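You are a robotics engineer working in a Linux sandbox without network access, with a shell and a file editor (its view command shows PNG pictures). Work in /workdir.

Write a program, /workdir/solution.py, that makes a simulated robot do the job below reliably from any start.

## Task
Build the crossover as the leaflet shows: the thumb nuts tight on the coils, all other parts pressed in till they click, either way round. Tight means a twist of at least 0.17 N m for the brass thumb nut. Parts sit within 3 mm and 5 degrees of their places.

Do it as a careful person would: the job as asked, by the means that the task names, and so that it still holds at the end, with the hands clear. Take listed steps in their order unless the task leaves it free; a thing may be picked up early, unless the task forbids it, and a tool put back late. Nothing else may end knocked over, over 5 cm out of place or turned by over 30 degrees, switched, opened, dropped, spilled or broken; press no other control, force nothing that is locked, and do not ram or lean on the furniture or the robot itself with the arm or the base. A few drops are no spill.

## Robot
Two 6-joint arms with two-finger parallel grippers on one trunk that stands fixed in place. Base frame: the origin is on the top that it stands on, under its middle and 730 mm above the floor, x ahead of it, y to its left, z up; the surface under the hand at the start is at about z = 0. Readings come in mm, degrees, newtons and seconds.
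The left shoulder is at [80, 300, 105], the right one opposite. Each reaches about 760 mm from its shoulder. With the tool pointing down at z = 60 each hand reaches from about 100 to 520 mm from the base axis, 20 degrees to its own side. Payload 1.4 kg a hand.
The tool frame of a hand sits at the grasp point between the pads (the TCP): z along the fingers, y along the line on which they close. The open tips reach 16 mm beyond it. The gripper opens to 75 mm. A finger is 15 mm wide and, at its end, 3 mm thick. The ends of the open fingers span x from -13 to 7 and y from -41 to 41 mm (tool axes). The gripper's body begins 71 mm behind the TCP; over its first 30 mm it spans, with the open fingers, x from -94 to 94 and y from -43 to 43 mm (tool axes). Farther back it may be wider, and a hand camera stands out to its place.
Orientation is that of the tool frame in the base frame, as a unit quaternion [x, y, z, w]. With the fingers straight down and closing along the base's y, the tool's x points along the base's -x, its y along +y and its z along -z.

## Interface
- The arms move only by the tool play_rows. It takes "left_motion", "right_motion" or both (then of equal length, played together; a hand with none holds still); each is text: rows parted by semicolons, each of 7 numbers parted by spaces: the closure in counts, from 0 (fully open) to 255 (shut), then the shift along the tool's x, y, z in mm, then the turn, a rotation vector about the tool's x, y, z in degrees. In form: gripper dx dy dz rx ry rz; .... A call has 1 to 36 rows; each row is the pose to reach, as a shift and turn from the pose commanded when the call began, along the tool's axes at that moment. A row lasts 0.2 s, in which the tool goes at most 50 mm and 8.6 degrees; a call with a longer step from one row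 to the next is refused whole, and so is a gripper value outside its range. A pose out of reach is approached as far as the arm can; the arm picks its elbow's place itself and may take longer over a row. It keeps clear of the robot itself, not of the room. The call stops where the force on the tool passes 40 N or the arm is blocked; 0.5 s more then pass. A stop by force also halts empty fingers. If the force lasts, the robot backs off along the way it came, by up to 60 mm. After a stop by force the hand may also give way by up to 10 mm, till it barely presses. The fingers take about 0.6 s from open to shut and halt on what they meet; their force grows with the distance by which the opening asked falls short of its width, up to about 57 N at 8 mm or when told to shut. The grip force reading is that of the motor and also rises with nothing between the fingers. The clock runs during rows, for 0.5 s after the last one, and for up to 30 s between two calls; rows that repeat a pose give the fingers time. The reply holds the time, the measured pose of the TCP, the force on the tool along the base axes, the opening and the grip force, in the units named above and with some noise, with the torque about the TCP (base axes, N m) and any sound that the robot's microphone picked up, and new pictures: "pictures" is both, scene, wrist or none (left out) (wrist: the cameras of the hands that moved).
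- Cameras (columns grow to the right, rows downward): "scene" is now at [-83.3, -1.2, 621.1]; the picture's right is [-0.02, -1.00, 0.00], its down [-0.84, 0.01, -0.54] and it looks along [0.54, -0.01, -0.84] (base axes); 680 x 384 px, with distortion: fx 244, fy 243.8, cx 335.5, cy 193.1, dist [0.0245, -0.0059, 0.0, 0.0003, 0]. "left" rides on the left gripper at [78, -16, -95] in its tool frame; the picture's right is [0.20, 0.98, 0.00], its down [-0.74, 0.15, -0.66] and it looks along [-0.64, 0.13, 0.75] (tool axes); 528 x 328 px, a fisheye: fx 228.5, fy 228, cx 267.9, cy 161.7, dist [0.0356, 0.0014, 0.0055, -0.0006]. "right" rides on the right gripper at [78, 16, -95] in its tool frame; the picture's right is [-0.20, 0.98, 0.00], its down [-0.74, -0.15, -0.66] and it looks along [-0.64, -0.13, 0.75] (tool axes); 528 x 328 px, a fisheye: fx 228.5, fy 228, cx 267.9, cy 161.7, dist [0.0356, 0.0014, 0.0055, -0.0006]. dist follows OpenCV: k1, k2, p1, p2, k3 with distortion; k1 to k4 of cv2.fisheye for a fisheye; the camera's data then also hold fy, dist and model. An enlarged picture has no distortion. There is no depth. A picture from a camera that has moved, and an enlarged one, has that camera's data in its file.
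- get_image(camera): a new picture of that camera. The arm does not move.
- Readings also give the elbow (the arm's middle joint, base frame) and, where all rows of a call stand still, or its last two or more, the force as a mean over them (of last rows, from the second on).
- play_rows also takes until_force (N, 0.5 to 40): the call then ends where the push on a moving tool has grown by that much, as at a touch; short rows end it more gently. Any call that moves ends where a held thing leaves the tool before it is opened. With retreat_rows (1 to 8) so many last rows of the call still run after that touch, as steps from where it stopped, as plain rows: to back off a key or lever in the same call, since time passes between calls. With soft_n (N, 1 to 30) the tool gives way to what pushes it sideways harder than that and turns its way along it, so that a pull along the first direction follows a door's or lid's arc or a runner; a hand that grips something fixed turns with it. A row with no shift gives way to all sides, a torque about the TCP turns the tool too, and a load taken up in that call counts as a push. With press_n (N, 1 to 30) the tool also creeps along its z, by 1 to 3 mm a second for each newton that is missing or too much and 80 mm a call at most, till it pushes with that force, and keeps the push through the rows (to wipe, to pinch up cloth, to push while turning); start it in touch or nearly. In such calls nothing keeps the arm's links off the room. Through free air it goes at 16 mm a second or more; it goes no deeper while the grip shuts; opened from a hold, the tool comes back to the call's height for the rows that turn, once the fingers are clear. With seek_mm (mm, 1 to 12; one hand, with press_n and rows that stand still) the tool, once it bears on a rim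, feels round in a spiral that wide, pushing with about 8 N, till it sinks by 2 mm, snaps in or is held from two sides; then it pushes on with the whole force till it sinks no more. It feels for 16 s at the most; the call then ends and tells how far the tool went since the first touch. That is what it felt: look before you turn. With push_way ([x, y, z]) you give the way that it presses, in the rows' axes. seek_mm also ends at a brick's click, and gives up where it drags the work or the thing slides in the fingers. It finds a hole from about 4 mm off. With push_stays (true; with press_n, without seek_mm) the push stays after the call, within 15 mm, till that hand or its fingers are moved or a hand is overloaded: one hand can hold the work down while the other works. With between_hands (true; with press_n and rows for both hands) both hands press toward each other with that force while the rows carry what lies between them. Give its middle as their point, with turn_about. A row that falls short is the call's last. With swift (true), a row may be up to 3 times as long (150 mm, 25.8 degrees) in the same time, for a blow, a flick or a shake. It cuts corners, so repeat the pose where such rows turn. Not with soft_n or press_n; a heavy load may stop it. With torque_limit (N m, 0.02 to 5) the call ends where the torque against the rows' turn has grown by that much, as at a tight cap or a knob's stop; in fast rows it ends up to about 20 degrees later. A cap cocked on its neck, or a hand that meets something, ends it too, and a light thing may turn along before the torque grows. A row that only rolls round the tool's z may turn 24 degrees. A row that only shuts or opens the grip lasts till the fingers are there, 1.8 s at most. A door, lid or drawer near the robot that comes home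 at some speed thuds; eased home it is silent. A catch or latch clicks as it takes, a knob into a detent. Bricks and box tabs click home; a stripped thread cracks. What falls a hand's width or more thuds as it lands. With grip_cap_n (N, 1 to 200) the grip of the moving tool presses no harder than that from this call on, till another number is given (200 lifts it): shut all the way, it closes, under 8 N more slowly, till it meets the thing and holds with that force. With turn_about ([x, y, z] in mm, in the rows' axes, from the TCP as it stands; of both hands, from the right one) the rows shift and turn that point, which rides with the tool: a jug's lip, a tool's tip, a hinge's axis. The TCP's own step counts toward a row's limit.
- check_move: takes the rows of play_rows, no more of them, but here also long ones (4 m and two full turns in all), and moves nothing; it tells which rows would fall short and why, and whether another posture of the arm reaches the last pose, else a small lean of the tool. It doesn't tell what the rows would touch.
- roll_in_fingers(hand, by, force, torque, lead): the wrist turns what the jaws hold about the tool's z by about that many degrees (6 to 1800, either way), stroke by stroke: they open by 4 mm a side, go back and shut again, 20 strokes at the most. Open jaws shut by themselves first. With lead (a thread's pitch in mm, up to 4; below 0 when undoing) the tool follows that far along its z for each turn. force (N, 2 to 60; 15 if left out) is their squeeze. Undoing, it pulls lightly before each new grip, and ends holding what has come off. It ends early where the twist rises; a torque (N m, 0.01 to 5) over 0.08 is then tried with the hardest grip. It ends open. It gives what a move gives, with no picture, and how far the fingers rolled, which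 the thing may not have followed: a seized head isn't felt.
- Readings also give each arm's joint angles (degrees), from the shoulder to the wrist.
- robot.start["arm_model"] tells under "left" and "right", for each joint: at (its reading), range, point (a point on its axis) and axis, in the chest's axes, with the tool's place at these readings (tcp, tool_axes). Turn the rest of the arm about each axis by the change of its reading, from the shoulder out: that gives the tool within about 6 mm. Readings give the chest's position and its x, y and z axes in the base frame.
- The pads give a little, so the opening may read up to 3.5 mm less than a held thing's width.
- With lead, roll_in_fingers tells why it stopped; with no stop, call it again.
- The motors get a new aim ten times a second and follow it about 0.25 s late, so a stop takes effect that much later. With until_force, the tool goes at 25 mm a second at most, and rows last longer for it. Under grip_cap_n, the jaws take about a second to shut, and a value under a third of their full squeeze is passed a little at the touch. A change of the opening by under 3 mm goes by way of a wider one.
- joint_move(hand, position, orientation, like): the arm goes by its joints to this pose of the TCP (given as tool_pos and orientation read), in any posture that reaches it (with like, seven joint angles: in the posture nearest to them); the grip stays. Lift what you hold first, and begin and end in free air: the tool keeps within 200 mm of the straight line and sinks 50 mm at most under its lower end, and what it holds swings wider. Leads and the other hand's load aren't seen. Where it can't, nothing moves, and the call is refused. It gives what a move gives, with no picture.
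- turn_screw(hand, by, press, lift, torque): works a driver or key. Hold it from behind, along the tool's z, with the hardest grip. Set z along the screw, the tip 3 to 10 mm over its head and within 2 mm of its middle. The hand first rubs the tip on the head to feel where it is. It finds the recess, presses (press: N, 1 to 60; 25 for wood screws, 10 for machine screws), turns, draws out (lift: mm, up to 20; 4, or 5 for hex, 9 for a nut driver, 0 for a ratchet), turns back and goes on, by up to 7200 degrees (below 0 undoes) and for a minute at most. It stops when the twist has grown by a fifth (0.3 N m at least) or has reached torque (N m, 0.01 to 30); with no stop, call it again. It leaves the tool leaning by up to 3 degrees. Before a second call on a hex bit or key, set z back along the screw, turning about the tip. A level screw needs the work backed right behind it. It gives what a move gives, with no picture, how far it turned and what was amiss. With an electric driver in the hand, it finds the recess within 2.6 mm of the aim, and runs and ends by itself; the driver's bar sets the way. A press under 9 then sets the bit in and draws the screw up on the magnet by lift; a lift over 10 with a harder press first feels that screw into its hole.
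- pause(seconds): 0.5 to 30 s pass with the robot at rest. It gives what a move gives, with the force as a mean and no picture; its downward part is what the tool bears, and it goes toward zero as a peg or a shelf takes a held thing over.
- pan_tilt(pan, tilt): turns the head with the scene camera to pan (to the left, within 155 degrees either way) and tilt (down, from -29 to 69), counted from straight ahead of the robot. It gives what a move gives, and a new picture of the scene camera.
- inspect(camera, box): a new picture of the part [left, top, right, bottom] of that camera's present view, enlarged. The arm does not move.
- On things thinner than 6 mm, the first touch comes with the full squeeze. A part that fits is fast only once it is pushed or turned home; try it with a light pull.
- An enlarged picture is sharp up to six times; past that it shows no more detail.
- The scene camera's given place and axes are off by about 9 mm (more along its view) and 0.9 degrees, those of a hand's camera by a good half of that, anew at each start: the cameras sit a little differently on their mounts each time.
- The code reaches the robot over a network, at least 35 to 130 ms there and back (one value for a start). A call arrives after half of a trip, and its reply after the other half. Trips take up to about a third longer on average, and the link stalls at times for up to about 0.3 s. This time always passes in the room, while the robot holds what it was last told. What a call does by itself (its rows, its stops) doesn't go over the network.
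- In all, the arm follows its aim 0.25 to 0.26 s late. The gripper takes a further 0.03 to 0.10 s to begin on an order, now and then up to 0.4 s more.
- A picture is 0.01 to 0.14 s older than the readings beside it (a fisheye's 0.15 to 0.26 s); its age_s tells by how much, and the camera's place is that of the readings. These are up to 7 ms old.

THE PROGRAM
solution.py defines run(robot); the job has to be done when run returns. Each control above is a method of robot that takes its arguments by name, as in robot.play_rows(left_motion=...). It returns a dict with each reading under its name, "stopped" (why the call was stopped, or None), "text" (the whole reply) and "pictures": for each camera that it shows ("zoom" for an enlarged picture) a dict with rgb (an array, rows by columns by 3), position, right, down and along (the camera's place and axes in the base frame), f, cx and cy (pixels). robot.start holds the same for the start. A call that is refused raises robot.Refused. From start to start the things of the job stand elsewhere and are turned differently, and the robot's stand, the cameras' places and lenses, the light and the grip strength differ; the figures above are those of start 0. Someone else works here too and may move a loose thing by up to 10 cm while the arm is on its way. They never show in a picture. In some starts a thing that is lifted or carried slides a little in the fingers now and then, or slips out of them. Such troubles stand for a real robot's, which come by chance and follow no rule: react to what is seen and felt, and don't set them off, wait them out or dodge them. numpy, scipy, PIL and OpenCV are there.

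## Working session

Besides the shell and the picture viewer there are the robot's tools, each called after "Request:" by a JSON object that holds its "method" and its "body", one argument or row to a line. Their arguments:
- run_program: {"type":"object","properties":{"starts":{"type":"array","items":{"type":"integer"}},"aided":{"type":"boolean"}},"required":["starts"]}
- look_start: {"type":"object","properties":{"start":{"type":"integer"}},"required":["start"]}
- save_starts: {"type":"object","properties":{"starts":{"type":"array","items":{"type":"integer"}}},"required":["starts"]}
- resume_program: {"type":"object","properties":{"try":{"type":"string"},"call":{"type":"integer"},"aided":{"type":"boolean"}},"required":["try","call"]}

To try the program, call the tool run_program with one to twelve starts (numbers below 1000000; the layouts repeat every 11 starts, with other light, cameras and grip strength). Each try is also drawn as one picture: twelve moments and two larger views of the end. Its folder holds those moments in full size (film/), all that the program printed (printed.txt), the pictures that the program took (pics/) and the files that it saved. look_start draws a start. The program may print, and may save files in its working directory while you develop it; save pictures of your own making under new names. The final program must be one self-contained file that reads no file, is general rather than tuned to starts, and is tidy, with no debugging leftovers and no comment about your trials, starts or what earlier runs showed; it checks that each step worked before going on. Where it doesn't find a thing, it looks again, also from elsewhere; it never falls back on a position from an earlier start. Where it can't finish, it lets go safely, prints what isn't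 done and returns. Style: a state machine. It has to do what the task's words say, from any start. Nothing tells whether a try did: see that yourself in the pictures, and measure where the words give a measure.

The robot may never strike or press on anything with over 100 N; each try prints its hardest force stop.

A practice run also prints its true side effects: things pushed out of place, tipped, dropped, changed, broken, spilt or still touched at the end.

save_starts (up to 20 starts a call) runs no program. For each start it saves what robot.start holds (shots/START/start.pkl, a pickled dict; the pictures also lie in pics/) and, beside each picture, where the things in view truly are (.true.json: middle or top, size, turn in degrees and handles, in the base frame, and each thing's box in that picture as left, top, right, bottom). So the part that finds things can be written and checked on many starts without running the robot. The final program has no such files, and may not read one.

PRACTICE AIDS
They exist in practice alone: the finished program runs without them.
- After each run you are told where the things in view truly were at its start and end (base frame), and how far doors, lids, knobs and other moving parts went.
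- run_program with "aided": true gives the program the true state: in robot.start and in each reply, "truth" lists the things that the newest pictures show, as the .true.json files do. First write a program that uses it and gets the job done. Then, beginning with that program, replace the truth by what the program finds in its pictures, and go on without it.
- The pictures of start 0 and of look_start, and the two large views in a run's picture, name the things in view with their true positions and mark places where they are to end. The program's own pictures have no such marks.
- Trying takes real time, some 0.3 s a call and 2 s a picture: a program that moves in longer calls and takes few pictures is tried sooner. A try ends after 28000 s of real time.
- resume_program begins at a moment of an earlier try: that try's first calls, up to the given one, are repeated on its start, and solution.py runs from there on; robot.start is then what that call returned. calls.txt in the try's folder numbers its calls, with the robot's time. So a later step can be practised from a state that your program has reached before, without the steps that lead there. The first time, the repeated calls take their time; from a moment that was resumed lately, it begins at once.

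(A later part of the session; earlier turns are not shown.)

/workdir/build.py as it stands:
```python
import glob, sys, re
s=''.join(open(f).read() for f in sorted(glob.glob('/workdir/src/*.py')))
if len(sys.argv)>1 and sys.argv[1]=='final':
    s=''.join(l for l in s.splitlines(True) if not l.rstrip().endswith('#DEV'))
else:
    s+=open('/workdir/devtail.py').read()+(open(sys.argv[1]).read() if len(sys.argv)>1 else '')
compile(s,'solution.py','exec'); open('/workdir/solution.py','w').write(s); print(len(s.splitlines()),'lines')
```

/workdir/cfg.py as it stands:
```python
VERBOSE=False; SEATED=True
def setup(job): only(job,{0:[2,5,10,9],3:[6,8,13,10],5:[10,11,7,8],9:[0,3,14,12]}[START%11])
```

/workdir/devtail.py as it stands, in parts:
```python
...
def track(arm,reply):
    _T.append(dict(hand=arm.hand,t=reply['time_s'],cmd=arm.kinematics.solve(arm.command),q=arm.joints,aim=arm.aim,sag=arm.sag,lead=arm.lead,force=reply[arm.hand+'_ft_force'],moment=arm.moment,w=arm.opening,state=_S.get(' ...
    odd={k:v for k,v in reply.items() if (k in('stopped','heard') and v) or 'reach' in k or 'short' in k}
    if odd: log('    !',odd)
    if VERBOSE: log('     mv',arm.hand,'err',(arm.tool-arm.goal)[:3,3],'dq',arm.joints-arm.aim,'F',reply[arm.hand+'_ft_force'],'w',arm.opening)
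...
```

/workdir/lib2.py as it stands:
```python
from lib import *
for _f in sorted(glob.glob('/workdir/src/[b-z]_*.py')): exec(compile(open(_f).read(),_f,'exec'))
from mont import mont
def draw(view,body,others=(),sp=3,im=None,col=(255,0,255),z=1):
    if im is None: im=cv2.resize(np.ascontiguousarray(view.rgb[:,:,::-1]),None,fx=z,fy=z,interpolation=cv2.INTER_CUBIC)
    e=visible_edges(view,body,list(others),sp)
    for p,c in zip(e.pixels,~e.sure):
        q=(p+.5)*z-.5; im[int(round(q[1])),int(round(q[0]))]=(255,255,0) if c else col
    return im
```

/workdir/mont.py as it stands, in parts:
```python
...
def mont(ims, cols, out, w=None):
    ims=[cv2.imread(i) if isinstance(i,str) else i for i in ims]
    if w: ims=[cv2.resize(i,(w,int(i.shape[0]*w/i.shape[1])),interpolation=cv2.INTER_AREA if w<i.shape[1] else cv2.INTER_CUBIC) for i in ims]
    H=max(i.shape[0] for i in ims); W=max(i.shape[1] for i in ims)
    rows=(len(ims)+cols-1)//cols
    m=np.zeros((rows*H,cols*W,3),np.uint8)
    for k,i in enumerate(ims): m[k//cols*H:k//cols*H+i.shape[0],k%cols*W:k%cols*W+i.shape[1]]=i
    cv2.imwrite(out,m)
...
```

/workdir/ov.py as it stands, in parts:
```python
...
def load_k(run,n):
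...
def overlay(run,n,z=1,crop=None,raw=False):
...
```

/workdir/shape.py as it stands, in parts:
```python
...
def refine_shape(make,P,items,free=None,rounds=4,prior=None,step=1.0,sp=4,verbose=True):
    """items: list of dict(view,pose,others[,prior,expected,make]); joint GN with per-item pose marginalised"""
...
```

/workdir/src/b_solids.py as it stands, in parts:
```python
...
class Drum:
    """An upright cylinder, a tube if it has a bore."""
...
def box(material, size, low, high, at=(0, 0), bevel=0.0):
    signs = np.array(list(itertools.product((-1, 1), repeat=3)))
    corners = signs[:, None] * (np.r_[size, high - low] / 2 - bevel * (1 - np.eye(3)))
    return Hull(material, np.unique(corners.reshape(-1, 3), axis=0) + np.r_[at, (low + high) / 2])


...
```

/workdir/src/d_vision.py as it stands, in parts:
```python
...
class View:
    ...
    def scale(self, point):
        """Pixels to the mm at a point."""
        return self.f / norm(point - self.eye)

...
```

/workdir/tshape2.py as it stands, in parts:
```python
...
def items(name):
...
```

```bash
cd /workdir; cat tshape2.py; cat ov.py; cat kidx.py; cat tdet.py; ls runs; ls shots/0 shots/0/pics
```

```text
from kidx import *
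from shape import refine_shape
RUNS=[r for r in sorted(os.listdir('runs')) if r[:3] in ('021','024','025','026')]
I=index(RUNS)
def items(name):
    out=[]; prev=None
    for i in I:
        was=prev; prev=i
        if not i['kind'] or name not in i['kind'] or i['body'] is None or i['tag'] not in('look','held'): continue
        k=KN[i['kind']]; b=i['body']; pl=[p for p in PLACES if p.kind is k]; pl=min(pl,key=lambda p:norm(p.pose[:2,3]-b[:2,3]))
        if i['tag']=='look' or was['tag']=='look':
            if uphill(b[:3,3],k.bound+2).any() or k.tilt(b)>12: continue
            ex=k.levelled(b,ground_level(b[:3,3])); pr=information((5,5,.3),(.1,.1,5)); mode='ground'
        elif i['free']:
            ex=k.twin(pl.pose,b)
            if k.tilt(b)>5: continue
            if pl.fixing=='thread' and b[2,3]-ex[2,3]>1.5: continue
            pr=information((1,1,.05),(.1,.1,1)); mode='home'
        else: continue
        d=load_k(i['run'],i['n']); v=d['view']; st=v.slide(pose(ex[:3,:3],b[:3,3]),0,ex[2,3])
        out.append(dict(view=v,pose=st,others=near(v,[*d['fixed'],d['fing'],*d['P']],b[:3,3],2.5*k.bound),prior=pr,expected=st,mode=mode,i=i,kind=k))
    return out
if __name__=='__main__':
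    w=sys.argv[1]
    if w=='fuse':
        mk=lambda p:[box('orange',(p['L'],p['W']),p['s'],p['top'],bevel=p['b']),box('steel',(p['L2'],p['W2']),-11,p['s']-.01,bevel=p['b2'])]
        P=dict(L=28,W=10,s=-4,top=11,b=1.,L2=28,W2=10,b2=1.)
    if w=='terminal':
        mk=lambda p:[box('green',(p['L'],p['W']),-10,p['top'],bevel=p['b']),*(Drum('steel',p['r'],p['top'],p['h'],(x*p['d'],0)) for x in(-1.5,-.5,.5,1.5))]
        P=dict(L=36,W=16,top=10,b=1.,r=2.55,h=11,d=9)
    if w=='resistor':
        mk=lambda p:[box('white',(p['s']*2,p['W']),-p['H']/2,p['H']/2,bevel=p['b']),*(box('steel',(p['L']/2-p['s']-.01,p['W2']),-p['H2']/2,p['H2']/2,(x*(p['L']/2+p['s'])/2,0),p['b2']) for x in(-1,1))]
        P=dict(L=48,W=12,H=17,s=19.3,b=1.,W2=12,H2=17,b2=1.)
    if w=='nut':
        mk=lambda p:[Drum('brass',p['R'],p['a'],p['top'],bore=p['bore']),Drum('brass',p['r'],p['c'],p['a']),Drum('brass',p['F'],-9.5,p['c'],bore=3.3),Drum('bore',p['bore'],-9.4,p['top']-.1)]
        P=dict(R=12.2,a=-1.2,top=9.1,bore=3.3,r=6.3,c=-6.3,F=9)
    it=items(w); print(len(it),Counter(i['mode'] for i in it))
    P=refine_shape(mk,P,it,rounds=5,verbose=False)
    print(np.array([i['support'] for i in it])); print(np.array([(i['pose']-i['expected'])[2,3] for i in it]))
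from lib2 import *
import sys, pickle
KN={k.name:k for k in KINDS}
def load_k(run,n):
    d=pickle.load(open(f'/workdir/runs/{run}/k{n:03d}.pkl','rb')); im=cv2.imread(f'/workdir/runs/{run}/k{n:03d}_raw.png')
    v=View(dict(rgb=im[:,:,::-1],f=d['f'],cx=d['middle'][0],cy=d['middle'][1]),d['pose']); d['view']=v
    act=[a for a in d['arms'] if not a[3]]; a=act[-1] if act else d['arms'][0]; d['arm']=a
    d['tool']=v.pose@inverse(a[1]); d['fing']=Body(finger_solids(a[2]),d['tool'])
    d['P']=[Body(KN[n].solids,p) for n,p in d['parts']]
    d['fixed']=[Body(BOARD,np.eye(4)),Body(GROUND,np.eye(4))]
    d['B']=Body(KN[d['kind']].solids,d['body']) if d['tag'] in('held','look') and d['body'] is not None else None
    if d['tag']=='board' and d['held'] is not None: d['B']=Body(KN[d['kind']].solids,d['tool']@d['held'])
    return d
def overlay(run,n,z=1,crop=None,raw=False):
    d=load_k(run,n); v=d['view']; B=[d['B']] if d['B'] else []
    if raw: im=cv2.resize(np.ascontiguousarray(v.rgb[:,:,::-1]),None,fx=z,fy=z,interpolation=cv2.INTER_CUBIC)
    else:
        im=draw(v,d['fixed'][0],[d['fixed'][1],d['fing'],*B,*d['P']],5,z=z,col=(0,255,255))
        im=draw(v,d['fing'],[*d['fixed'],*B,*d['P']],4,im=im,z=z,col=(0,0,255))
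        if B: im=draw(v,B[0],[*d['fixed'],d['fing'],*d['P']],3,im=im,z=z)
    if crop and B:
        c=v.project(B[0].pose[:3,3])*z; r=crop*v.scale(B[0].pose[:3,3])*z
        im=cv2.getRectSubPix(im,(int(2*r),int(2*r)),(float(round(c[0]))+.5*(1-int(2*r)%2),float(round(c[1]))+.5*(1-int(2*r)%2)))
    cv2.putText(im,f"{n} {d['tag']}",(3,14),0,.5,(255,255,255),1)
    return im
if __name__=='__main__':
    run=sys.argv[1]; cols=int(sys.argv[2]); z=float(sys.argv[3]); crop=float(sys.argv[4])
    ims=[overlay(run,int(n.rstrip('r')),z,crop,n.endswith('r')) for n in sys.argv[5:]]
    print([i.shape for i in ims]); mont(ims,cols,'/workdir/v/m.png')
from ov import *
import os
def index(runs):
    out=[]
    for r in runs:
        for f in sorted(glob.glob(f'/workdir/runs/{r}/k*.pkl')):
            d=pickle.load(open(f,'rb')); out.append(dict(run=r,n=int(os.path.basename(f)[1:-4]),tag=d['tag'],kind=d['kind'],seated=d['seated'],free=d['held'] is None,ok=d['ok'],body=d['body']))
    return out
from pal import *
Ks=[int(a) for a in sys.argv[1:]] or list(M)
ALL=[]
_r=Finder.recognise
def rec(s,k,sp):
    p=_r(s,k,sp); ALL.append(p); return p
Finder.recognise=rec
for K in Ks:
    ALL.clear()
    d=M[K]; oth=[Body(GROUND,np.eye(4))]
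    v=View(d['leaf'],d['pose']); best=[]
    for yaw in (-6,-3,0,3,6):
        g=shift(210,-20,-23)@spin(z=yaw); e=visible_edges(v,Body(LEAFLET,g),oth,8); s,m=best_shift(v,e,70,2); best.append((m,v.slide(g,s)))
    f=fit_pose(v,Body(LEAFLET,max(best,key=lambda b:b[0])[1]),oth,information((30,30,.1),(.05,.05,5)),(3,2,1))
    d['leaflet']=f.pose
    v=View(d['pic'],d['pose']); t0=time.time()
    F=Finder(v,[Body(BOARD,np.eye(4)),oth[0],Body(LEAFLET,f.pose)],np.zeros(3),0.1); t1=time.time(); parts=[]
    parts=F.find_all([p.kind for p in PLACES])
    print('==',K,'leaf',f.support.round(2),f.pose[:2,3],'time',round(t1-t0,1),round(time.time()-t1,1),len(parts),'min sup/col',min(p.support for p in parts).round(2),min(p.colour for p in parts).round(2))
    fp=[p for p in ALL if p and all(norm(p.position-q.position)>15 or q.kind is not p.kind for q in parts)]; print('   tried',len(ALL),'false',[(p.kind.name[:7],float(round(p.support,2)),float(round(p.colour,2))) for p in sorted(fp,key=lambda p:-p.quality)[:3]])
    for t in d['truth']:
        if 'tilt' not in t or 'board' in t['name']: continue
        k,P=true_pose(t); c=[p for p in parts if p.kind is k]
        p=min(c,key=lambda p:norm(p.position-P[:3,3]),default=None)
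        if p is None or norm(p.position-P[:3,3])>15: print('  MISSED',t['name'],t['centre'],t['tilt'],p and (p.position+[357,65,23],p.support,p.colour)); continue
        tilt=angle_between(p.pose[:3,2],Z); e=p.position-P[:3,3]; dy=0 if k.round or t['tilt']>45 else wrap(np.degrees(np.arctan2(p.pose[1,0],p.pose[0,0])-np.arctan2(P[1,0],P[0,0])),180)
        if norm(e)>3.5 or abs(tilt-t["tilt"])>7 or abs(dy)>4 or p.quality<.98: print('  ',k.name,t['centre'],e.round(1),'tilt',t['tilt'],round(tilt),'dyaw',round(dy),'sup',round(p.support,2),'col',round(p.colour,2))
    d['parts']=[(p.kind.name,p.pose) for p in parts]
if len(Ks)==11: pickle.dump(M,open('v/mos.pkl','wb'))
002_start0
003_start0
004_start0
005_start3
005_start9
006_start0
006_start10
006_start6
006_start7
007_start0
007_start6
007_start7
008_start0
009_start3
010_start1
010_start3
010_start9
011_start0
012_start0
013_start0
014_start0
015_start0
016_start0
017_start0
018_start0
018_start11
018_start22
018_start33
018_start6
019_start0
019_start11
019_start22
019_start33
019_start6
020_start11
020_start12
020_start13
020_start14
020_start15
020_start16
020_start17
020_start18
020_start19
020_start20
020_start21
021_start0
021_start3
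021_start5
021_start9
022_start0
023_start0
024_start0
024_start3
024_start5
024_start9
shots/0:
pics
start.pkl

shots/0/pics:
000_left.json
000_left.png
000_left.true.json
000_right.json
000_right.png
000_right.true.json
000_scene.json
000_scene.png
000_scene.true.json
```

```bash
cd /workdir; ls runs/024_start9 | grep -v '^k' ; sed -n 138,143p runs/024_start9/calls.txt | cut -c1-600; sed -n 157,162p runs/024_start9/calls.txt | cut -c1-900; python - <<'E'
import pickle,numpy as np
np.set_printoptions(precision=2,suppress=True,linewidth=200)
T=pickle.load(open('runs/024_start9/track.pkl','rb'))
for t in T:
    if 132<=t['call']<=197: print(t['call'],round(t['t'],1),t['hand'],'q',t['q'],'cmd-q',t['cmd']-t['q'],'F',t['force'],'M',t['moment'],t['w'])
E
```

```text
calib.pkl
calls.txt
film
film.png
log.txt
pics
printed.txt
solution.py
track.pkl
138 259.4 s play_rows
139 263.4 s play_rows
140 264.6 s play_rows
141 268.9 s play_rows
142 269.9 s play_rows
143 271.4 s play_rows
157 293.9 s play_rows
158 294.9 s play_rows
159 298.6 s play_rows
160 300.0 s play_rows
161 301.5 s play_rows
162 304.1 s play_rows
132 241.2 left q [ 21.21  21.05  89.57  71.83  97.15 112.75] cmd-q [-0.01 -0.45  0.05  0.13  0.07  0.09] F [0.2, -1.0, 0.4] M [-0.06 -0.15 -0.01] 23.5
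133 245.2 left q [  27.49   20.72   90.04   71.92   85.77 -113.3 ] cmd-q [ 0.18 -0.25  0.03  0.21 -0.11 -0.15] F [2.1, -0.9, -0.2] M [0.19 0.17 0.06] 23.1
134 246.2 left q [  27.65   20.71   90.06   71.91   85.92 -113.14] cmd-q [ 0.03 -0.23  0.02  0.21 -0.26 -0.31] F [0.7, 0.1, 0.9] M [-0.01 -0.02 -0.02] 42.4
135 250.2 left q [ 21.08  21.22  89.49  71.82  97.2  112.46] cmd-q [ 0.12 -0.6   0.25  0.    0.02  0.38] F [0.2, 0.1, 0.3] M [ 0.   -0.04 -0.01] 42.4
136 251.2 left q [ 21.16  20.89  89.83  71.69  97.25 112.86] cmd-q [ 0.04 -0.28 -0.09  0.13 -0.03 -0.02] F [-1.9, 0.7, -0.4] M [-0.08 -0.22  0.05] 23.6
137 258.4 left q [  27.62   20.83   89.98   72.04   85.92 -113.17] cmd-q [ 0.05 -0.35  0.13  0.06 -0.26 -0.28] F [1.6, -1.5, 1.0] M [0.1  0.17 0.08] 23.6
138 259.4 left q [  27.59   20.9    89.89   72.14   85.84 -113.32] cmd-q [ 0.08 -0.42  0.22 -0.05 -0.18 -0.13] F [1.3, -0.1, 0.9] M [0.   0.   0.02] 41.6
139 263.4 left q [ 21.24  21.08  89.78  71.54  97.26 112.62] cmd-q [-0.05 -0.44  0.08  0.14 -0.04  0.22] F [0.1, 0.6, 0.1] M [ 0.   -0.03 -0.05] 41.6
140 264.6 left q [ 21.23  20.97  89.9   71.48  97.36 112.6 ] cmd-q [-0.03 -0.34 -0.03  0.19 -0.14  0.24] F [1.4, -0.7, 0.5] M [-0.02  0.04  0.  ] 23.9
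141 268.9 left q [23.44 25.25 83.92 64.88 92.79 16.75] cmd-q [   4.24   -4.77    6.18    7.21   -7.13 -130.2 ] F [0.3, 0.1, 0.3] M [-0.15  0.1  -0.14] 23.9
142 269.9 left q [23.5  25.26 83.9  64.83 92.94 16.7 ] cmd-q [-0.07 -0.01  0.02  0.06 -0.15  0.05] F [-1.6, 0.2, 0.1] M [-0.03  0.02 -0.04] 41.9
143 271.4 left q [23.3  25.2  73.04 75.47 92.81 17.07] cmd-q [-0.03  0.18 -0.6   0.49  0.09 -0.37] F [-0.5, -0.2, -1.2] M [ 0.02 -0.06  0.02] 41.9
144 274.0 left q [  2.27 -50.1  109.78  50.45  92.48   0.68] cmd-q [-2.42  0.1   0.2  -0.49 -2.58 -1.  ] F [-0.4, 0.3, 1.1] M [ 0.02  0.01 -0.03] 41.9
153 289.6 left q [ 19.79  20.32  84.58  77.2   95.97 111.85] cmd-q [ 0.1   0.41 -0.23  0.23 -0.03  0.29] F [0.2, -0.3, 0.9] M [ 0.    0.01 -0.01] 41.9
155 291.9 left q [ 20.51  21.18  89.57  71.86  96.65 112.38] cmd-q [ 0.16  0.01  0.51 -0.61  0.29 -0.04] F [0.9, -0.3, 0.3] M [0.   0.01 0.01] 41.9
156 292.9 left q [ 20.78  21.21  89.91  71.44  97.1  112.49] cmd-q [ 0.11 -0.31  0.2  -0.34  0.15 -0.4 ] F [0.0, 0.3, 0.2] M [-0.01  0.01  0.  ] 41.9
157 293.9 left q [ 20.72  21.01  90.19  71.12  97.02 112.09] cmd-q [ 0.25 -0.2  -0.27  0.26  0.32 -0.14] F [-1.1, 0.9, -1.7] M [-0.05 -0.03  0.  ] 41.9
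158 294.9 left q [ 20.78  21.06  89.95  71.51  97.11 111.92] cmd-q [ 0.19 -0.25 -0.03 -0.13  0.23  0.04] F [-1.6, 1.3, -0.2] M [-0.12 -0.28  0.08] 23.5
159 298.6 left q [22.99 25.25 83.03 60.76 93.83 16.51] cmd-q [   4.27   -4.62    7.06   11.28   -8.11 -130.65] F [2.2, 0.1, 0.5] M [ 0.   -0.04 -0.03] 0.0
160 300.0 left q [22.94 25.26 83.09 61.6  93.62 16.53] cmd-q [ 0.04 -0.01 -0.06 -0.85  0.21 -0.01] F [-0.8, 0.9, 0.7] M [ 0.   -0.01 -0.01] 41.9
161 301.5 left q [22.69 25.56 72.47 73.   93.55 16.32] cmd-q [-0.04 -0.2   0.11 -1.04  0.04 -0.04] F [-0.6, 0.7, -0.3] M [0.01 0.   0.01] 41.9
162 304.1 left q [ -0.17 -48.53 107.89  51.17  90.17   0.  ] cmd-q [ 0.04 -1.78  2.6  -2.14 -0.28 -0.2 ] F [0.2, -0.4, 0.0] M [0.02 0.02 0.02] 41.9
171 324.2 left q [ 21.41  18.83  86.8   75.42  97.18 112.46] cmd-q [ 0.03  0.49 -0.69  0.56  0.03  0.29] F [-0.8, 1.1, 0.1] M [-0.05 -0.01 -0.01] 41.9
173 326.5 left q [ 20.66  20.21  90.53  71.14  96.93 112.73] cmd-q [-0.09  0.37  0.15 -0.11 -0.24  0.16] F [-0.2, 0.5, 1.0] M [ 0.03  0.04 -0.01] 41.9
174 327.5 left q [ 20.69  20.14  90.65  71.31  96.76 113.01] cmd-q [-0.12  0.44  0.03 -0.28 -0.08 -0.13] F [0.3, 0.0, 1.1] M [-0.04  0.12 -0.02] 23.5
175 328.9 left q [ 20.7   20.71  89.74  70.91  97.56 104.21] cmd-q [   6.64   -0.24    0.65    1.12  -12.28 -217.78] F [1.2, -0.7, 0.7] M [ 0.16  0.23 -0.08] 23.2
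176 329.9 left q [ 20.67  20.78  89.72  70.86  97.57 104.18] cmd-q [ 0.03 -0.06  0.02  0.05 -0.    0.03] F [-0.5, -0.1, -0.1] M [-0.01  0.05  0.  ] 42.1
177 331.5 left q [ 20.75  20.67  79.98  80.93  97.67 104.36] cmd-q [-0.24 -0.06 -0.34  0.14 -0.21 -0.27] F [-3.4, 2.1, -2.3] M [-0.03  0.01 -0.01] 42.1
178 335.1 left q [  1.   -50.54 110.32  50.01  91.2    0.3 ] cmd-q [-1.23  0.41 -0.05 -0.32 -1.5  -0.55] F [0.1, -2.0, 0.4] M [ 0.02 -0.01  0.  ] 42.1
187 355.9 left q [ 20.44  20.71  84.52  77.46  96.18 112.38] cmd-q [ 0.07  0.21 -0.25 -0.01  0.12  0.11] F [-1.1, -0.5, 0.8] M [-0.01  0.05 -0.01] 42.1
189 358.2 left q [ 20.66  20.69  90.19  71.23  96.67 112.33] cmd-q [ 0.42  0.14  0.25 -0.23  0.4   0.39] F [2.5, -0.9, 0.1] M [-0.03  0.03  0.01] 42.1
190 359.2 left q [ 21.02  20.77  90.17  71.22  96.91 112.62] cmd-q [0.32 0.05 0.02 0.12 0.43 0.28] F [0.1, -0.5, -0.3] M [-0.02 -0.01 -0.01] 42.1
191 360.2 left q [ 21.16  20.65  90.39  71.19  97.06 112.69] cmd-q [ 0.26  0.17 -0.17  0.2   0.41  0.16] F [0.3, 0.5, -0.3] M [-0.01  0.05  0.  ] 42.1
192 361.2 left q [ 21.25  20.69  90.32  71.4   97.25 112.79] cmd-q [ 0.17  0.13 -0.1  -0.02  0.22  0.05] F [-1.7, 1.1, -0.3] M [ 0.   -0.25 -0.03] 23.4
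193 368.4 left q [  27.71   20.81   89.93   72.32   84.76 -109.93] cmd-q [-0.06 -0.13  0.41 -0.37  1.02 -3.56] F [-0.4, -2.0, 1.2] M [-0.03 -0.04  0.48] 23.9
194 369.4 left q [  27.86   20.93   89.79   72.41   84.66 -109.78] cmd-q [-0.08  0.04  0.05 -0.08  0.25 -0.06] F [0.2, 0.3, 0.6] M [-0.11 -0.02  0.05] 23.9
195 370.4 left q [  27.9    20.88   89.85   72.38   84.66 -109.74] cmd-q [-0.12  0.09 -0.02 -0.07  0.26 -0.1 ] F [-0.2, 0.4, -0.2] M [-0.02 -0.04 -0.03] 41.7
196 371.6 left q [  27.69   20.83   84.86   77.74   84.48 -109.72] cmd-q [ 0.17 -0.19 -0.48  0.42  0.35  0.01] F [1.8, -1.9, -0.2] M [ 0.04 -0.02  0.04] 41.7
```

```bash
cd /workdir; sed -n '/\[tighten\]/,/\[done\]/p' runs/024_start0/log.txt | grep -v -e travel -e register -e found -e overview | sed -e 's/  */ /g' | cut -c1-190 | head -60; ls *.py; cat runs/024_start9/printed.txt
```

```text
[tighten] t=278 real=517 call=158
 near 0.61 0.65 firm [-0.57 -0.17 -2.54] slid [-0.74 -0.12 -2.38] [-0.88 -1.24 0.57] #52
 nut above 5.5
 stroke True 5.08 twist 0.02 None at [-0.62 0.08 3.08] 23.6
 stroke True 4.63 twist 0.04 None at [ 0.71 -1.29 7.31] 24.0
 stroke True 4.17 twist 0.02 None at [-0.21 -1.12 5.93] 23.1
 stroke True 3.71 twist -0.02 None at [ 0.97 -1.37 6.24] 23.9
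 stroke True 3.26 twist 0.02 None at [-0.85 -0.52 4.85] 23.0
 stroke True 2.8 twist 0.07 None at [ 0.92 -1.68 4.64] 23.7
 stroke True 2.35 twist 0.07 None at [-0.54 -1.9 2.22] 23.2
 stroke True 1.89 twist 0.04 None at [ 0.17 -1.17 3.58] 23.9
 stroke True 1.43 twist 0.04 None at [ 0.68 -1.12 4.11] 23.3
 stroke False 0.98 twist 0.01 None at [ 0.12 -1.58 2.82] 23.8
 stroke False 0.52 twist 0.03 None at [ 0.41 -1.36 2.75] 23.5
 stroke False 0.07 twist 0.03 None at [ 0.24 -1.67 1.78] 24.1
 stroke False -0.39 twist 0.04 None at [ 0.26 -1.36 1.69] 23.2
 ! {'stopped': 'stopped in row 9 (right hand): the torque grew by the amount asked; the commanded pose is now the measured one'}
 stroke False -0.52 twist -0.1 stopped in row 9 (right hand): the torque grew by the amount asked; the commanded pose is now the measured one at [0.06 0.12 1.78] 23.5
TROUBLE row 1 steps farther than a row can; nothing moved
[recover] t=414 real=752 call=220
[survey] t=416 real=753 call=221
[calibrate] t=421 real=778 call=230
[choose] t=421 real=778 call=230
[tighten] t=421 real=778 call=230
 near 0.65 0.61 firm [ 0.8 -0.13 2.76] slid [ 0.51 -0.12 3.18] [-0.83 -1.49 0.64] #55
 nut above 0.0
 stroke False -0.43 twist 0.49 None at [ 1.91 -1.99 1.58] 23.4
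 near 0.78 0.8 firm [ 1.22 -0.02 2.47] slid [ 1.05 -0.05 2.53] [ 0.47 -1.64 0.22] #57
 nut above -0.2
[done] t=452 real=816 call=241
boardmodel.py
build.py
cfg.py
cfg_sv.py
devtail.py
exp.py
fingermodel.py
kidx.py
lib.py
lib2.py
mont.py
ov.py
pal.py
shape.py
solution.py
t.py
t2.py
tclose.py
tdet.py
tf.py
tf2.py
tf3.py
thead.py
tleaf.py
tm.py
tmiss.py
tmount.py
tplan.py
treg.py
tshape.py
tshape2.py
tsv.py
tsv2.py
Fitted: the large coil at (40, 85).
tighten: row 1 steps farther than a row can; nothing moved
tighten: row 1 steps farther than a row can; nothing moved
tighten: row 1 steps farther than a row can; nothing moved
Fitted: the thumb nut at (40, 85).
Fitted: the red capacitor at (-37, 3).
Fitted: the yellow capacitor at (-37, 95).
```

```bash
cd /workdir; sed -n '/plan fuse/,$p' runs/024_start3/log.txt | grep -v -e travel -e register -e found -e overview -e "^\[insert" | sed -e 's/  */ /g' | cut -c1-170 | awk 'NR<=48'; echo ....; grep -n -e "plan fuse" -e "seen" -e "size cue fuse" -e TROUBLE runs/024_start3/log.txt | sed -e 's/  */ /g' | cut -c1-170 | tail -32; python - <<'E'
import json
for t in json.load(open('/workdir/shots/3/pics/000_scene.true.json')):
    if 'fuse' in t['name']: print(t)
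E
```

```text
 plan fuse [ 50. -217. -1. -0. 1. -4.] right 10 25.0 [ 48. -217. 15. -1. -6. -4.] cost 1.3 True [ 48. -112. 11. 0. 0. 90.]
[look] t=150 real=301 call=88
 size cue fuse [ 3.28 -0.7 -5.57]
 seen 0.96 1.0 [ 0.67 0.06 -1.35] tilt 1.4
 plan fuse [ 51. -217. -2. -1. -0. -3.] right 10 25.0 [ 49. -216. 13. -2. -8. -3.] cost 1.4 True [ 48. -112. 11. 0. 0. 90.]
[grasp] t=157 real=310 call=92
 near 0.72 0.82 firm [-2.15 0.09 1.18] slid [-3.48 -0.04 2.97] [-2.99 -2.45 -0.46] SLID #41
 held [1.47 0.25 0. ] [ 2.75 -2.59 0.92]
[carry] t=166 real=322 call=100
 carry 0.11618397262209904
[align] t=169 real=327 call=101
 near 0.85 0.89 firm [-0.09 -0.44 0.46] slid [ 1.18 -0. -1.24] [ 0.67 6.54 -0.73] #43
 held [ 0.41 -0.11 -0.16] [-0.06 -0.02 0.02]
 offset [1.77 0.37] height 23.8
 near 0.87 0.91 firm [-0.23 -0.06 0.32] slid [ 1.15 0.33 -1.56] [ 0.72 6.93 -0.4 ] #45
 held [ 0.01 -0. -0.01] [-0.07 -0.02 0.02]
 offset [0.95 1.52] height 13.5
 entered -1.0 offset [-0.25 0.48] False
 near 0.86 0.89 firm [-1.12 -0.23 1.23] slid [ 1.16 0.34 -1.61] [ 0.49 6.96 -0.35] #47
 held [ 0. -0. 0.28] [-0.03 -0. 0.03]
 depth 1.7 1.3 offset [-0.36 -0.26]
 blocked, offset [-0.65 -1.43]
 entered -2.4 offset [-0. 0.52] False
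 near 0.71 0.74 firm [-2.05 -0.5 2.83] slid [-0.21 -0.06 0.51] [ 1.33 5.82 -0.01] #49
 held [ 0.1 -0.02 0.01] [-0.03 -0.06 0.01]
 depth 1.0 1.9 offset [-0.06 0.99]
 blocked, offset [-0.48 -0.75]
 entered 0.9 offset [-2.15 -0.87] False
 near 0.74 0.76 firm [-3.19 -0.6 4.39] slid [-1.26 -0.04 1.94] [ 1.55 7.12 -0.49] #51
 held [-0.02 0. -0.02] [-0.05 -0.06 0. ]
 depth 0.8 -0.2 offset [-0.5 -0.78]
 blocked, offset [-0.47 -0.65]
 entered 0.2 offset [-0.44 -0.51] False
 near 0.79 0.86 firm [-2.58 -0.53 3.79] slid [-1.01 -0.16 1.6 ] [1.23 7.35 0.22] #53
 held [ 0.04 -0.01 -0.21] [-0.05 -0.06 -0.01]
 depth 0.5 -0.4 offset [-0.48 -0.67]
 blocked, offset [-0.38 -0.29]
 entered -1.3 offset [-0.19 -0.39] False
 near 0.71 0.78 firm [-3.2 -0.62 4.14] slid [-1.52 -0.22 2.01] [1.32 5.2 0.02] #55
 held [-0. 0. 0.22] [-0.02 -0.06 0.01]
 depth 1.1 0.7 offset [-0.36 -0.27]
 blocked, offset [-0.52 -0.91]
 entered 0.0 offset [-0.63 -0.8 ] False
 near 0.71 0.7 firm [-3.72 -0.73 5.05] slid [-2.25 -0.18 3.18] [ 1.37 4.86 -0.95] #57
 held [ 0.01 -0. 0.05] [-0.02 -0.06 0.01]
 depth 1.6 0.5 offset [-0.49 -0.93]
 blocked, offset [-0.6 -1.42]
 entered 0.3 offset [-1.11 -1.49] False
....
425: seen 0.98 1.0 [-1.85 1.8 -0.89] tilt 2.1
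426: plan fuse [ 63. -228. -2. 2. 0. 0.] right 28 43.0 [ 63. -230. 14. 8. -7. 90.] cost 5.6 True [ 48. -112. 11. 0. 0. 90.]
438:TROUBLE a pose is out of reach
447: plan fuse [ 62. -240. -7. 89. -0. -3.] right 28 43.0 [ 62. -248. 7. 24. -22. 85.] cost 15.8 False [-126. -210. -0. 12. 12. 89.]
450: size cue fuse [ 0.03 0.19 -0.16]
451: seen 0.88 0.96 [-0.83 -1.39 0.47] tilt 89.6
452: plan fuse [ 61. -242. -7. 90. -3. -1.] right 28 43.0 [ 61. -249. 7. 22. -25. 86.] cost 15.8 False [-126. -210. -0. 12. 12. 89.]
461: plan fuse [-126. -210. -1. 0. 0. 90.] right 10 25.0 [-126. -216. 14. 18. 18. -89.] cost 3.6 True [ 48. -112. 11. 0. 0. 90.]
464: size cue fuse [-0.61 -1.45 -7.84]
465: seen 0.96 1.0 [-0.9 -2.69 -2.05] tilt 1.2
466: plan fuse [-127. -213. -3. -1. 1. 90.] right 10 25.0 [-127. -219. 12. 16. 17. -89.] cost 3.8 True [ 48. -112. 11. 0. 0. 90.]
565:TROUBLE the fuse does not go in
574: plan fuse [ 61. -229. -1. -2. -1. 88.] right 10 25.0 [ 60. -235. 14. 19. 16. -90.] cost 6.8 True [ 48. -112. 11. 0. 0. 90.]
577: size cue fuse [-0.24 -0.61 -3.18]
578: seen 0.96 1.0 [-1.36 -0.08 -0.81] tilt 1.0
579: plan fuse [ 59. -229. -2. 1. 1. 89.] right 10 25.0 [ 60. -229. 13. -1. 1. -91.] cost 2.2 True [ 48. -112. 11. 0. 0. 90.]
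678:TROUBLE the fuse does not go in
687: plan fuse [ 63. -229. -1. -1. -2. 119.] right 10 25.0 [ 64. -231. 15. 6. -7. 119.] cost 1.3 True [ 48. -112. 11. 0. 0. 90.]
690: size cue fuse [-1.1 3.37 -5.45]
691: seen 0.97 1.0 [-2.63 1.18 -1.44] tilt 1.6
692: plan fuse [ 61. -228. -2. -1. -2. 117.] right 10 25.0 [ 61. -230. 13. 7. -6. 117.] cost 1.2 True [ 48. -112. 11. 0. 0. 90.]
791:TROUBLE the fuse does not go in
800: plan fuse [ 64. -231. -1. -1. 1. -2.] right 10 25.0 [ 62. -231. 15. -1. -6. -2.] cost 7.3 True [ 48. -112. 11. 0. 0. 90.]
803: size cue fuse [ 2.52 -0.58 -4.28]
804: seen 0.95 1.0 [ 0.17 -0.43 -1.04] tilt 2.2
805: plan fuse [ 64. -231. -2. -2. -0. -2.] right 10 25.0 [ 62. -231. 14. -2. -8. -2.] cost 7.4 True [ 48. -112. 11. 0. 0. 90.]
904:TROUBLE the fuse does not go in
913: plan fuse [ 64. -231. -1. -1. 1. -2.] right 28 43.0 [ 64. -233. 15. 6. -5. 88.] cost 8.5 True [ 48. -112. 11. 0. 0. 90.]
916: size cue fuse [ 0.49 2.72 -4.46]
917: seen 0.98 1.0 [-2.18 1.22 -1.05] tilt 1.9
918: plan fuse [ 62. -230. -2. 2. 0. -1.] right 28 43.0 [ 62. -233. 14. 7. -7. 89.] cost 8.6 True [ 48. -112. 11. 0. 0. 90.]
930:TROUBLE a pose is out of reachTraceback (most recent call last):
  File "<stdin>", line 3, in <module>
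TypeError: string indices must be integers, not 'str'
```

```bash
cd /workdir; cat shape.py; cat lib2.py | head -40; export OMP_NUM_THREADS=1; python build.py cfg.py; python ov.py 024_start3 4 3 24 40r 41r 43r 47r 40 41 43 47
```

```text
from lib2 import *
def refine_shape(make,P,items,free=None,rounds=4,prior=None,step=1.0,sp=4,verbose=True):
    """items: list of dict(view,pose,others[,prior,expected,make]); joint GN with per-item pose marginalised"""
    P=dict(P); keys=free or list(P)
    for rd in range(rounds):
        H=np.eye(len(keys))*0.3; g=np.zeros(len(keys)); sup=[]; cache={}
        for it in items:
            arg=it.get('arg')
            if arg not in cache:
                mk=(lambda p: make(p,arg)) if arg is not None else make
                cache[arg]=(mk(P),[mk({**P,k:P[k]+1e-3}) for k in keys])
            S,Sd=cache[arg]
            v=it['view']; pr=it.get('prior',information(30,5))
            f=fit_pose(v,Body(S,it['pose']),it['others'],pr,(2*step,step) if rd==0 else (step,),sp,it.get('expected')); it['pose']=f.pose; sup.append(f.support); it['support']=f.support
            e=visible_edges(v,Body(S,f.pose),it['others'],sp)
            if len(e.points)<12: continue
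            eye=apply(inverse(f.pose),v.eye); seg=np.concatenate([s.outline(eye) for s in S])
            a=seg[:,0]; d=seg[:,1]-a; idx=[]; fr=[]
            for ch in np.array_split(e.points,max(1,len(e.points)//200)):
                t=np.clip(((ch[:,None]-a)*d).sum(-1)/np.maximum((d*d).sum(-1),1e-9),0,1); i=norm(a+t[...,None]*d-ch[:,None]).argmin(1); idx.append(i); fr.append(t[np.arange(len(i)),i])
            idx=np.concatenate(idx); fr=np.concatenate(fr)[:,None]
            off,st=edge_profiles(v,e,step)
            peak=(st[:,1:-1]>=st[:,:-2])&(st[:,1:-1]>st[:,2:]); cu=np.minimum(st[:,:-2]-2*st[:,1:-1]+st[:,2:],-1e-6)
            pl=off[1:-1]+step*np.clip((st[:,:-2]-st[:,2:])/(2*cu),-.5,.5); sh=peak*np.minimum(st[:,1:-1],.6)**2*np.exp(-.5*(pl/(step*(2.5 if rd<rounds-2 else 1.5)))**2); sh/=sh.sum(1,keepdims=True)+.006
            w=sh.sum(1); res=(sh*pl).sum(1)
            pts=apply(f.pose,e.points); J=[]
            for j in range(6):
                s6=np.zeros(6); s6[j]=1e-3; J.append(((v.project(apply(nudge(f.pose,s6,f.pose[:3,3]),e.points))-e.pixels)*e.normals).sum(1)*1e3)
            for s2 in Sd:
                sg=np.concatenate([s.outline(eye) for s in s2])
                if sg.shape!=seg.shape: J.append(np.zeros(len(w))); continue
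                dp=(sg-seg)[idx]; dp=dp[:,0]*(1-fr)+dp[:,1]*fr
                J.append(np.clip(((v.project(apply(f.pose,e.points+dp))-e.pixels)*e.normals).sum(1)*1e3,-100,100))
            J=np.array(J).T; sc=min(1,60/len(w))/(0.6*step)**2; A=sc*(J.T*w)@J; b=sc*J.T@res; A[:6,:6]+=pr
            b[:6]+=pr@difference(it['expected'],f.pose,f.pose[:3,3]) if it.get('expected') is not None else 0
            K=A[6:,:6]@np.linalg.inv(A[:6,:6]); H+=A[6:,6:]-K@A[:6,6:]; g+=b[6:]-K@b[:6]
        dx=np.linalg.solve(H,g)
        for k,x in zip(keys,dx): P[k]=float(P[k]+np.clip(1.3*x,-1,1))
        if verbose: print(rd,np.mean(sup).round(3),np.abs(dx).max().round(2),flush=True)
    print({k:round(P[k],2) for k in keys})
    return P
from lib import *
for _f in sorted(glob.glob('/workdir/src/[b-z]_*.py')): exec(compile(open(_f).read(),_f,'exec'))
from mont import mont
def draw(view,body,others=(),sp=3,im=None,col=(255,0,255),z=1):
    if im is None: im=cv2.resize(np.ascontiguousarray(view.rgb[:,:,::-1]),None,fx=z,fy=z,interpolation=cv2.INTER_CUBIC)
    e=visible_edges(view,body,list(others),sp)
    for p,c in zip(e.pixels,~e.sure):
        q=(p+.5)*z-.5; im[int(round(q[1])),int(round(q[0]))]=(255,255,0) if c else col
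    return im
2155 lines
[(766, 766, 3), (1337, 1337, 3), (583, 583, 3), (581, 581, 3), (766, 766, 3), (1337, 1337, 3), (583, 583, 3), (581, 581, 3)]
```

View /workdir/v/m.png

```text
read_image /workdir/v/m.png failed: ret.returncode=1, ret.stderr=b'convert: the picture is 5348x2674 pixels; each side may be at most 4096\n'
```

```bash
cd /workdir; export OMP_NUM_THREADS=1; python - <<'E'
from ov import *
ims=[]
for raw in (True,False):
  for n in (40,41,43,47):
    d=load_k('024_start3',n); z=440/(48*d['view'].scale(d['body'][:3,3]))
    ims.append(cv2.resize(overlay('024_start3',n,z,24,raw),(440,440)))
mont(ims,4,'/workdir/v/m.png')
E
```

```text
(no output)
```

View /workdir/v/m.png

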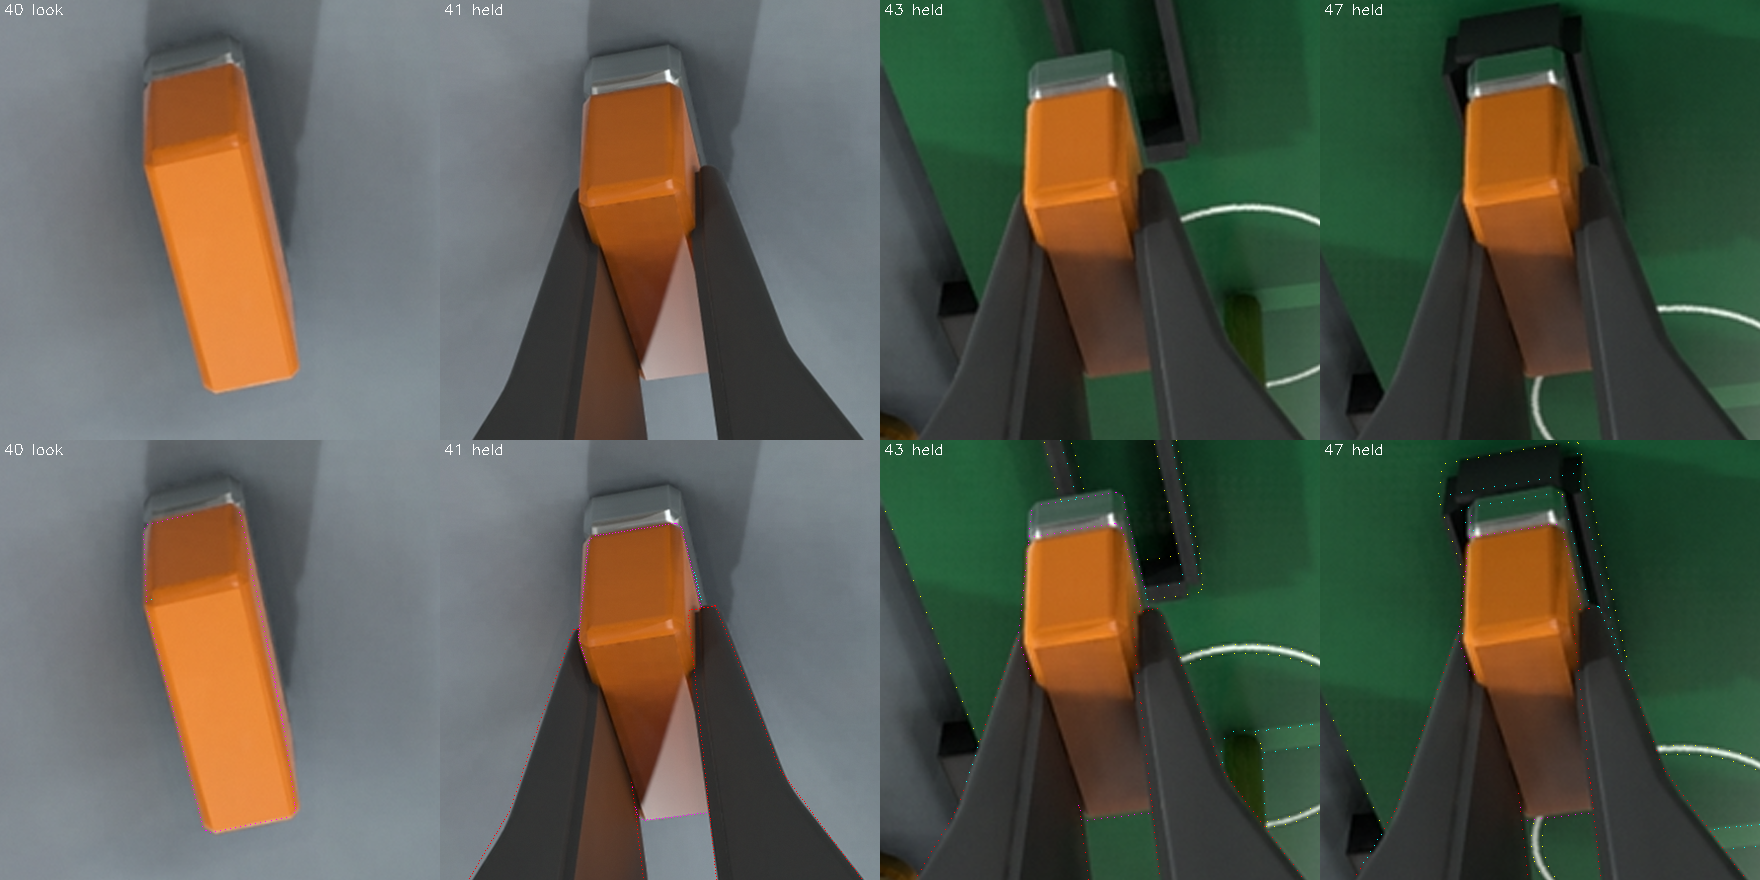

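```bash
cd /workdir; export OMP_NUM_THREADS=1; cat > tshape3.py <<'E'
from tshape2 import *
import ov
w=sys.argv[1]
if w=='fuse':
    mk=lambda p:[box('orange',(p['L'],p['W']),p['s'],p['top'],bevel=p['b']),box('steel',(p['L'],p['W']),-11,p['s']-.01,bevel=p['b2'])]
    P=dict(L=28,W=10,s=-4,top=11,b=1.,b2=1.); frees=[['s','b','b2'],None]
if w=='terminal':
    mk=lambda p:[box('green',(p['L'],p['W']),-10,p['top'],bevel=p['b']),*(Drum('steel',p['r'],p['top'],p['h'],(x*p['d'],0)) for x in(-1.5,-.5,.5,1.5))]
    P=dict(L=36,W=16,top=10,b=1.,r=2.55,h=11,d=9); frees=[['b','r','h','d'],None]
if w=='resistor':
    mk=lambda p:[box('white',(p['s']*2,p['W']),-p['H']/2,p['H']/2,bevel=p['b']),*(box('steel',(p['L']/2-p['s']-.01,p['W']),-p['H']/2,p['H']/2,(x*(p['L']/2+p['s'])/2,0),p['b2']) for x in(-1,1))]
    P=dict(L=48,W=12,H=17,s=19.3,b=1.,b2=1.); frees=[['s','b','b2'],None]
it=items(w); print(len(it),Counter(i['mode'] for i in it))
for fr in frees:
    Q=refine_shape(mk,P,it,free=fr,rounds=5,verbose=False)
    print(np.array([i['support'] for i in it])); print(np.array([(i['pose']-i['expected'])[2,3] for i in it]))
E
(python tshape3.py fuse > /tmp/f.txt; python tshape3.py resistor > /tmp/r.txt) & python tshape3.py terminal > /tmp/t.txt; wait; cat /tmp/f.txt /tmp/t.txt /tmp/r.txt; python - <<'E'
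import json
d=json.load(open('/workdir/shots/3/pics/000_scene.true.json'))
print(type(d), d.keys() if isinstance(d,dict) else '')
for k,v in d.items():
    if isinstance(v,list):
        for t in v:
            if isinstance(t,dict) and any(s in t['name'] for s in('fuse','resist','termin','board','nut')): print({a:t[a] for a in t if a!='box'})
E
```

```text
26 Counter({'ground': 24, 'home': 2})
{'s': -5.54, 'b': 1.31, 'b2': 0.78}
[0.88 0.57 0.81 0.78 0.82 0.85 0.69 0.96 0.92 0.92 0.69 0.96 0.91 0.9  0.84 0.89 0.81 0.81 0.56 0.88 0.74 0.95 0.91 0.92 0.57 0.81]
[-0.86 -0.45 -0.52 -0.61  0.02 -1.3  -0.79 -1.14 -1.89 -1.15 -0.82 -1.1  -1.36 -1.29 -1.4  -1.58 -2.03 -1.16 -1.17 -0.55 -1.4  -0.77 -1.25 -0.72 -0.96  0.02]
{'L': 27.32, 'W': 9.32, 's': -4.99, 'top': 11.03, 'b': 0.83, 'b2': 0.76}
[0.89 0.5  0.77 0.7  0.78 0.9  0.7  0.95 0.93 0.82 0.6  0.96 0.92 0.88 0.7  0.84 0.85 0.89 0.68 0.76 0.75 0.95 0.92 0.95 0.66 0.78]
[ 0.01  0.08 -0.37 -0.14  0.03 -0.37  0.11  0.62 -0.93 -0.02 -0.45  0.42 -0.34  0.02 -0.73 -0.03 -1.29 -0.48 -0.77 -0.02 -0.41  0.63 -0.3   0.12 -0.    0.06]
7 Counter({'ground': 4, 'home': 3})
{'b': 1.01, 'r': 2.51, 'h': 11.32, 'd': 9.03}
[0.89 0.73 0.79 0.94 0.88 0.93 0.84]
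[-0.49 -0.1   0.01  1.06 -0.15 -0.01 -0.01]
{'L': 36.12, 'W': 15.9, 'top': 9.79, 'b': 0.94, 'r': 2.52, 'h': 11.18, 'd': 9.03}
[0.9  0.75 0.79 0.93 0.88 0.95 0.86]
[-0.71 -0.15  0.01  0.96 -0.   -0.01 -0.01]
8 Counter({'ground': 6, 'home': 2})
{'s': 19.26, 'b': 1.15, 'b2': 1.04}
[0.97 0.69 0.98 0.92 0.76 0.98 0.73 0.68]
[ 0.03 -0.79 -0.5  -0.52  0.   -0.28  0.62  0.04]
{'L': 48.08, 'W': 11.97, 'H': 16.82, 's': 19.33, 'b': 1.05, 'b2': 1.01}
[0.96 0.68 0.96 0.91 0.76 0.98 0.7  0.67]
[ 0.   -0.8  -0.41 -0.45 -0.01 -0.19  0.81  0.03]
<class 'dict'> dict_keys(['time_s', 'things'])
{'name': 'brass thumb nut', 'centre': [472.0, 41.0, 21.0], 'size': [25.0, 25.0, 19.0], 'yaw': -143.0, 'tilt': 0, 'foot_top_z': [11.0, 30.0]}
{'name': 'brass thumb nut', 'centre': [503.0, 270.0, 21.0], 'size': [25.0, 25.0, 19.0], 'yaw': 113.0, 'tilt': 0, 'foot_top_z': [11.0, 30.0]}
{'name': 'brass thumb nut', 'centre': [471.0, 163.0, 21.0], 'size': [25.0, 25.0, 19.0], 'yaw': -111.0, 'tilt': 0, 'foot_top_z': [11.0, 30.0]}
{'name': 'ceramic resistor', 'centre': [373.0, -201.0, 20.0], 'size': [12.0, 48.0, 17.0], 'yaw': -118.0, 'tilt': 0, 'foot_top_z': [11.0, 28.0]}
{'name': 'ceramic resistor', 'centre': [254.0, -299.0, 20.0], 'size': [12.0, 48.0, 17.0], 'yaw': 12.0, 'tilt': 0, 'foot_top_z': [11.0, 28.0]}
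{'name': 'green terminal block', 'centre': [208.0, -11.0, 21.0], 'size': [16.0, 36.0, 20.0], 'yaw': -85.0, 'tilt': 0, 'foot_top_z': [11.0, 31.0]}
{'name': 'green terminal block', 'centre': [220.0, -128.0, 21.0], 'size': [16.0, 36.0, 20.0], 'yaw': -171.0, 'tilt': 0, 'foot_top_z': [11.0, 31.0]}
{'name': 'orange blade fuse', 'centre': [406.0, -151.0, 22.0], 'size': [28.0, 10.0, 22.0], 'yaw': -3.0, 'tilt': 0, 'foot_top_z': [11.0, 33.0]}
{'name': 'circuit board', 'centre': [357.0, 65.0, 38.0], 'size': [310.0, 160.0, 53.0], 'yaw': -90.0, 'tilt': 0, 'foot_top_z': [11.0, 64.0]}
```

```bash
cd /workdir; export OMP_NUM_THREADS=1; cat > tshape4.py <<'E'
from tshape2 import *
mk=lambda p:[box('orange',(p['L'],p['W']),p['s'],11,bevel=p['b']),box('steel',(28,10),-11,p['s']-.01,bevel=p['b2'])]
P=dict(L=27.4,W=9.4,s=-5,b=1.,b2=.8)
it=items('fuse')
Q=refine_shape(mk,P,it,rounds=6,verbose=False)
print(np.array([i['support'] for i in it])); print(np.array([(i['pose']-i['expected'])[2,3] for i in it]))
E
python tshape4.py
```

```text
{'L': 27.5, 'W': 9.54, 's': -5.25, 'b': 0.99, 'b2': 0.93}
[0.87 0.64 0.71 0.68 0.78 0.88 0.71 0.96 0.94 0.87 0.65 0.96 0.92 0.85 0.76 0.85 0.85 0.87 0.63 0.76 0.77 0.96 0.92 0.94 0.69 0.8 ]
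[-0.31 -0.21 -0.47 -0.47  0.03 -0.78 -0.43  0.04 -1.37 -0.42 -0.4  -0.13 -0.86 -0.98 -0.58 -0.84 -1.51 -0.77 -1.08 -0.38 -0.71  0.04 -0.8  -0.24 -0.53  0.04]
```

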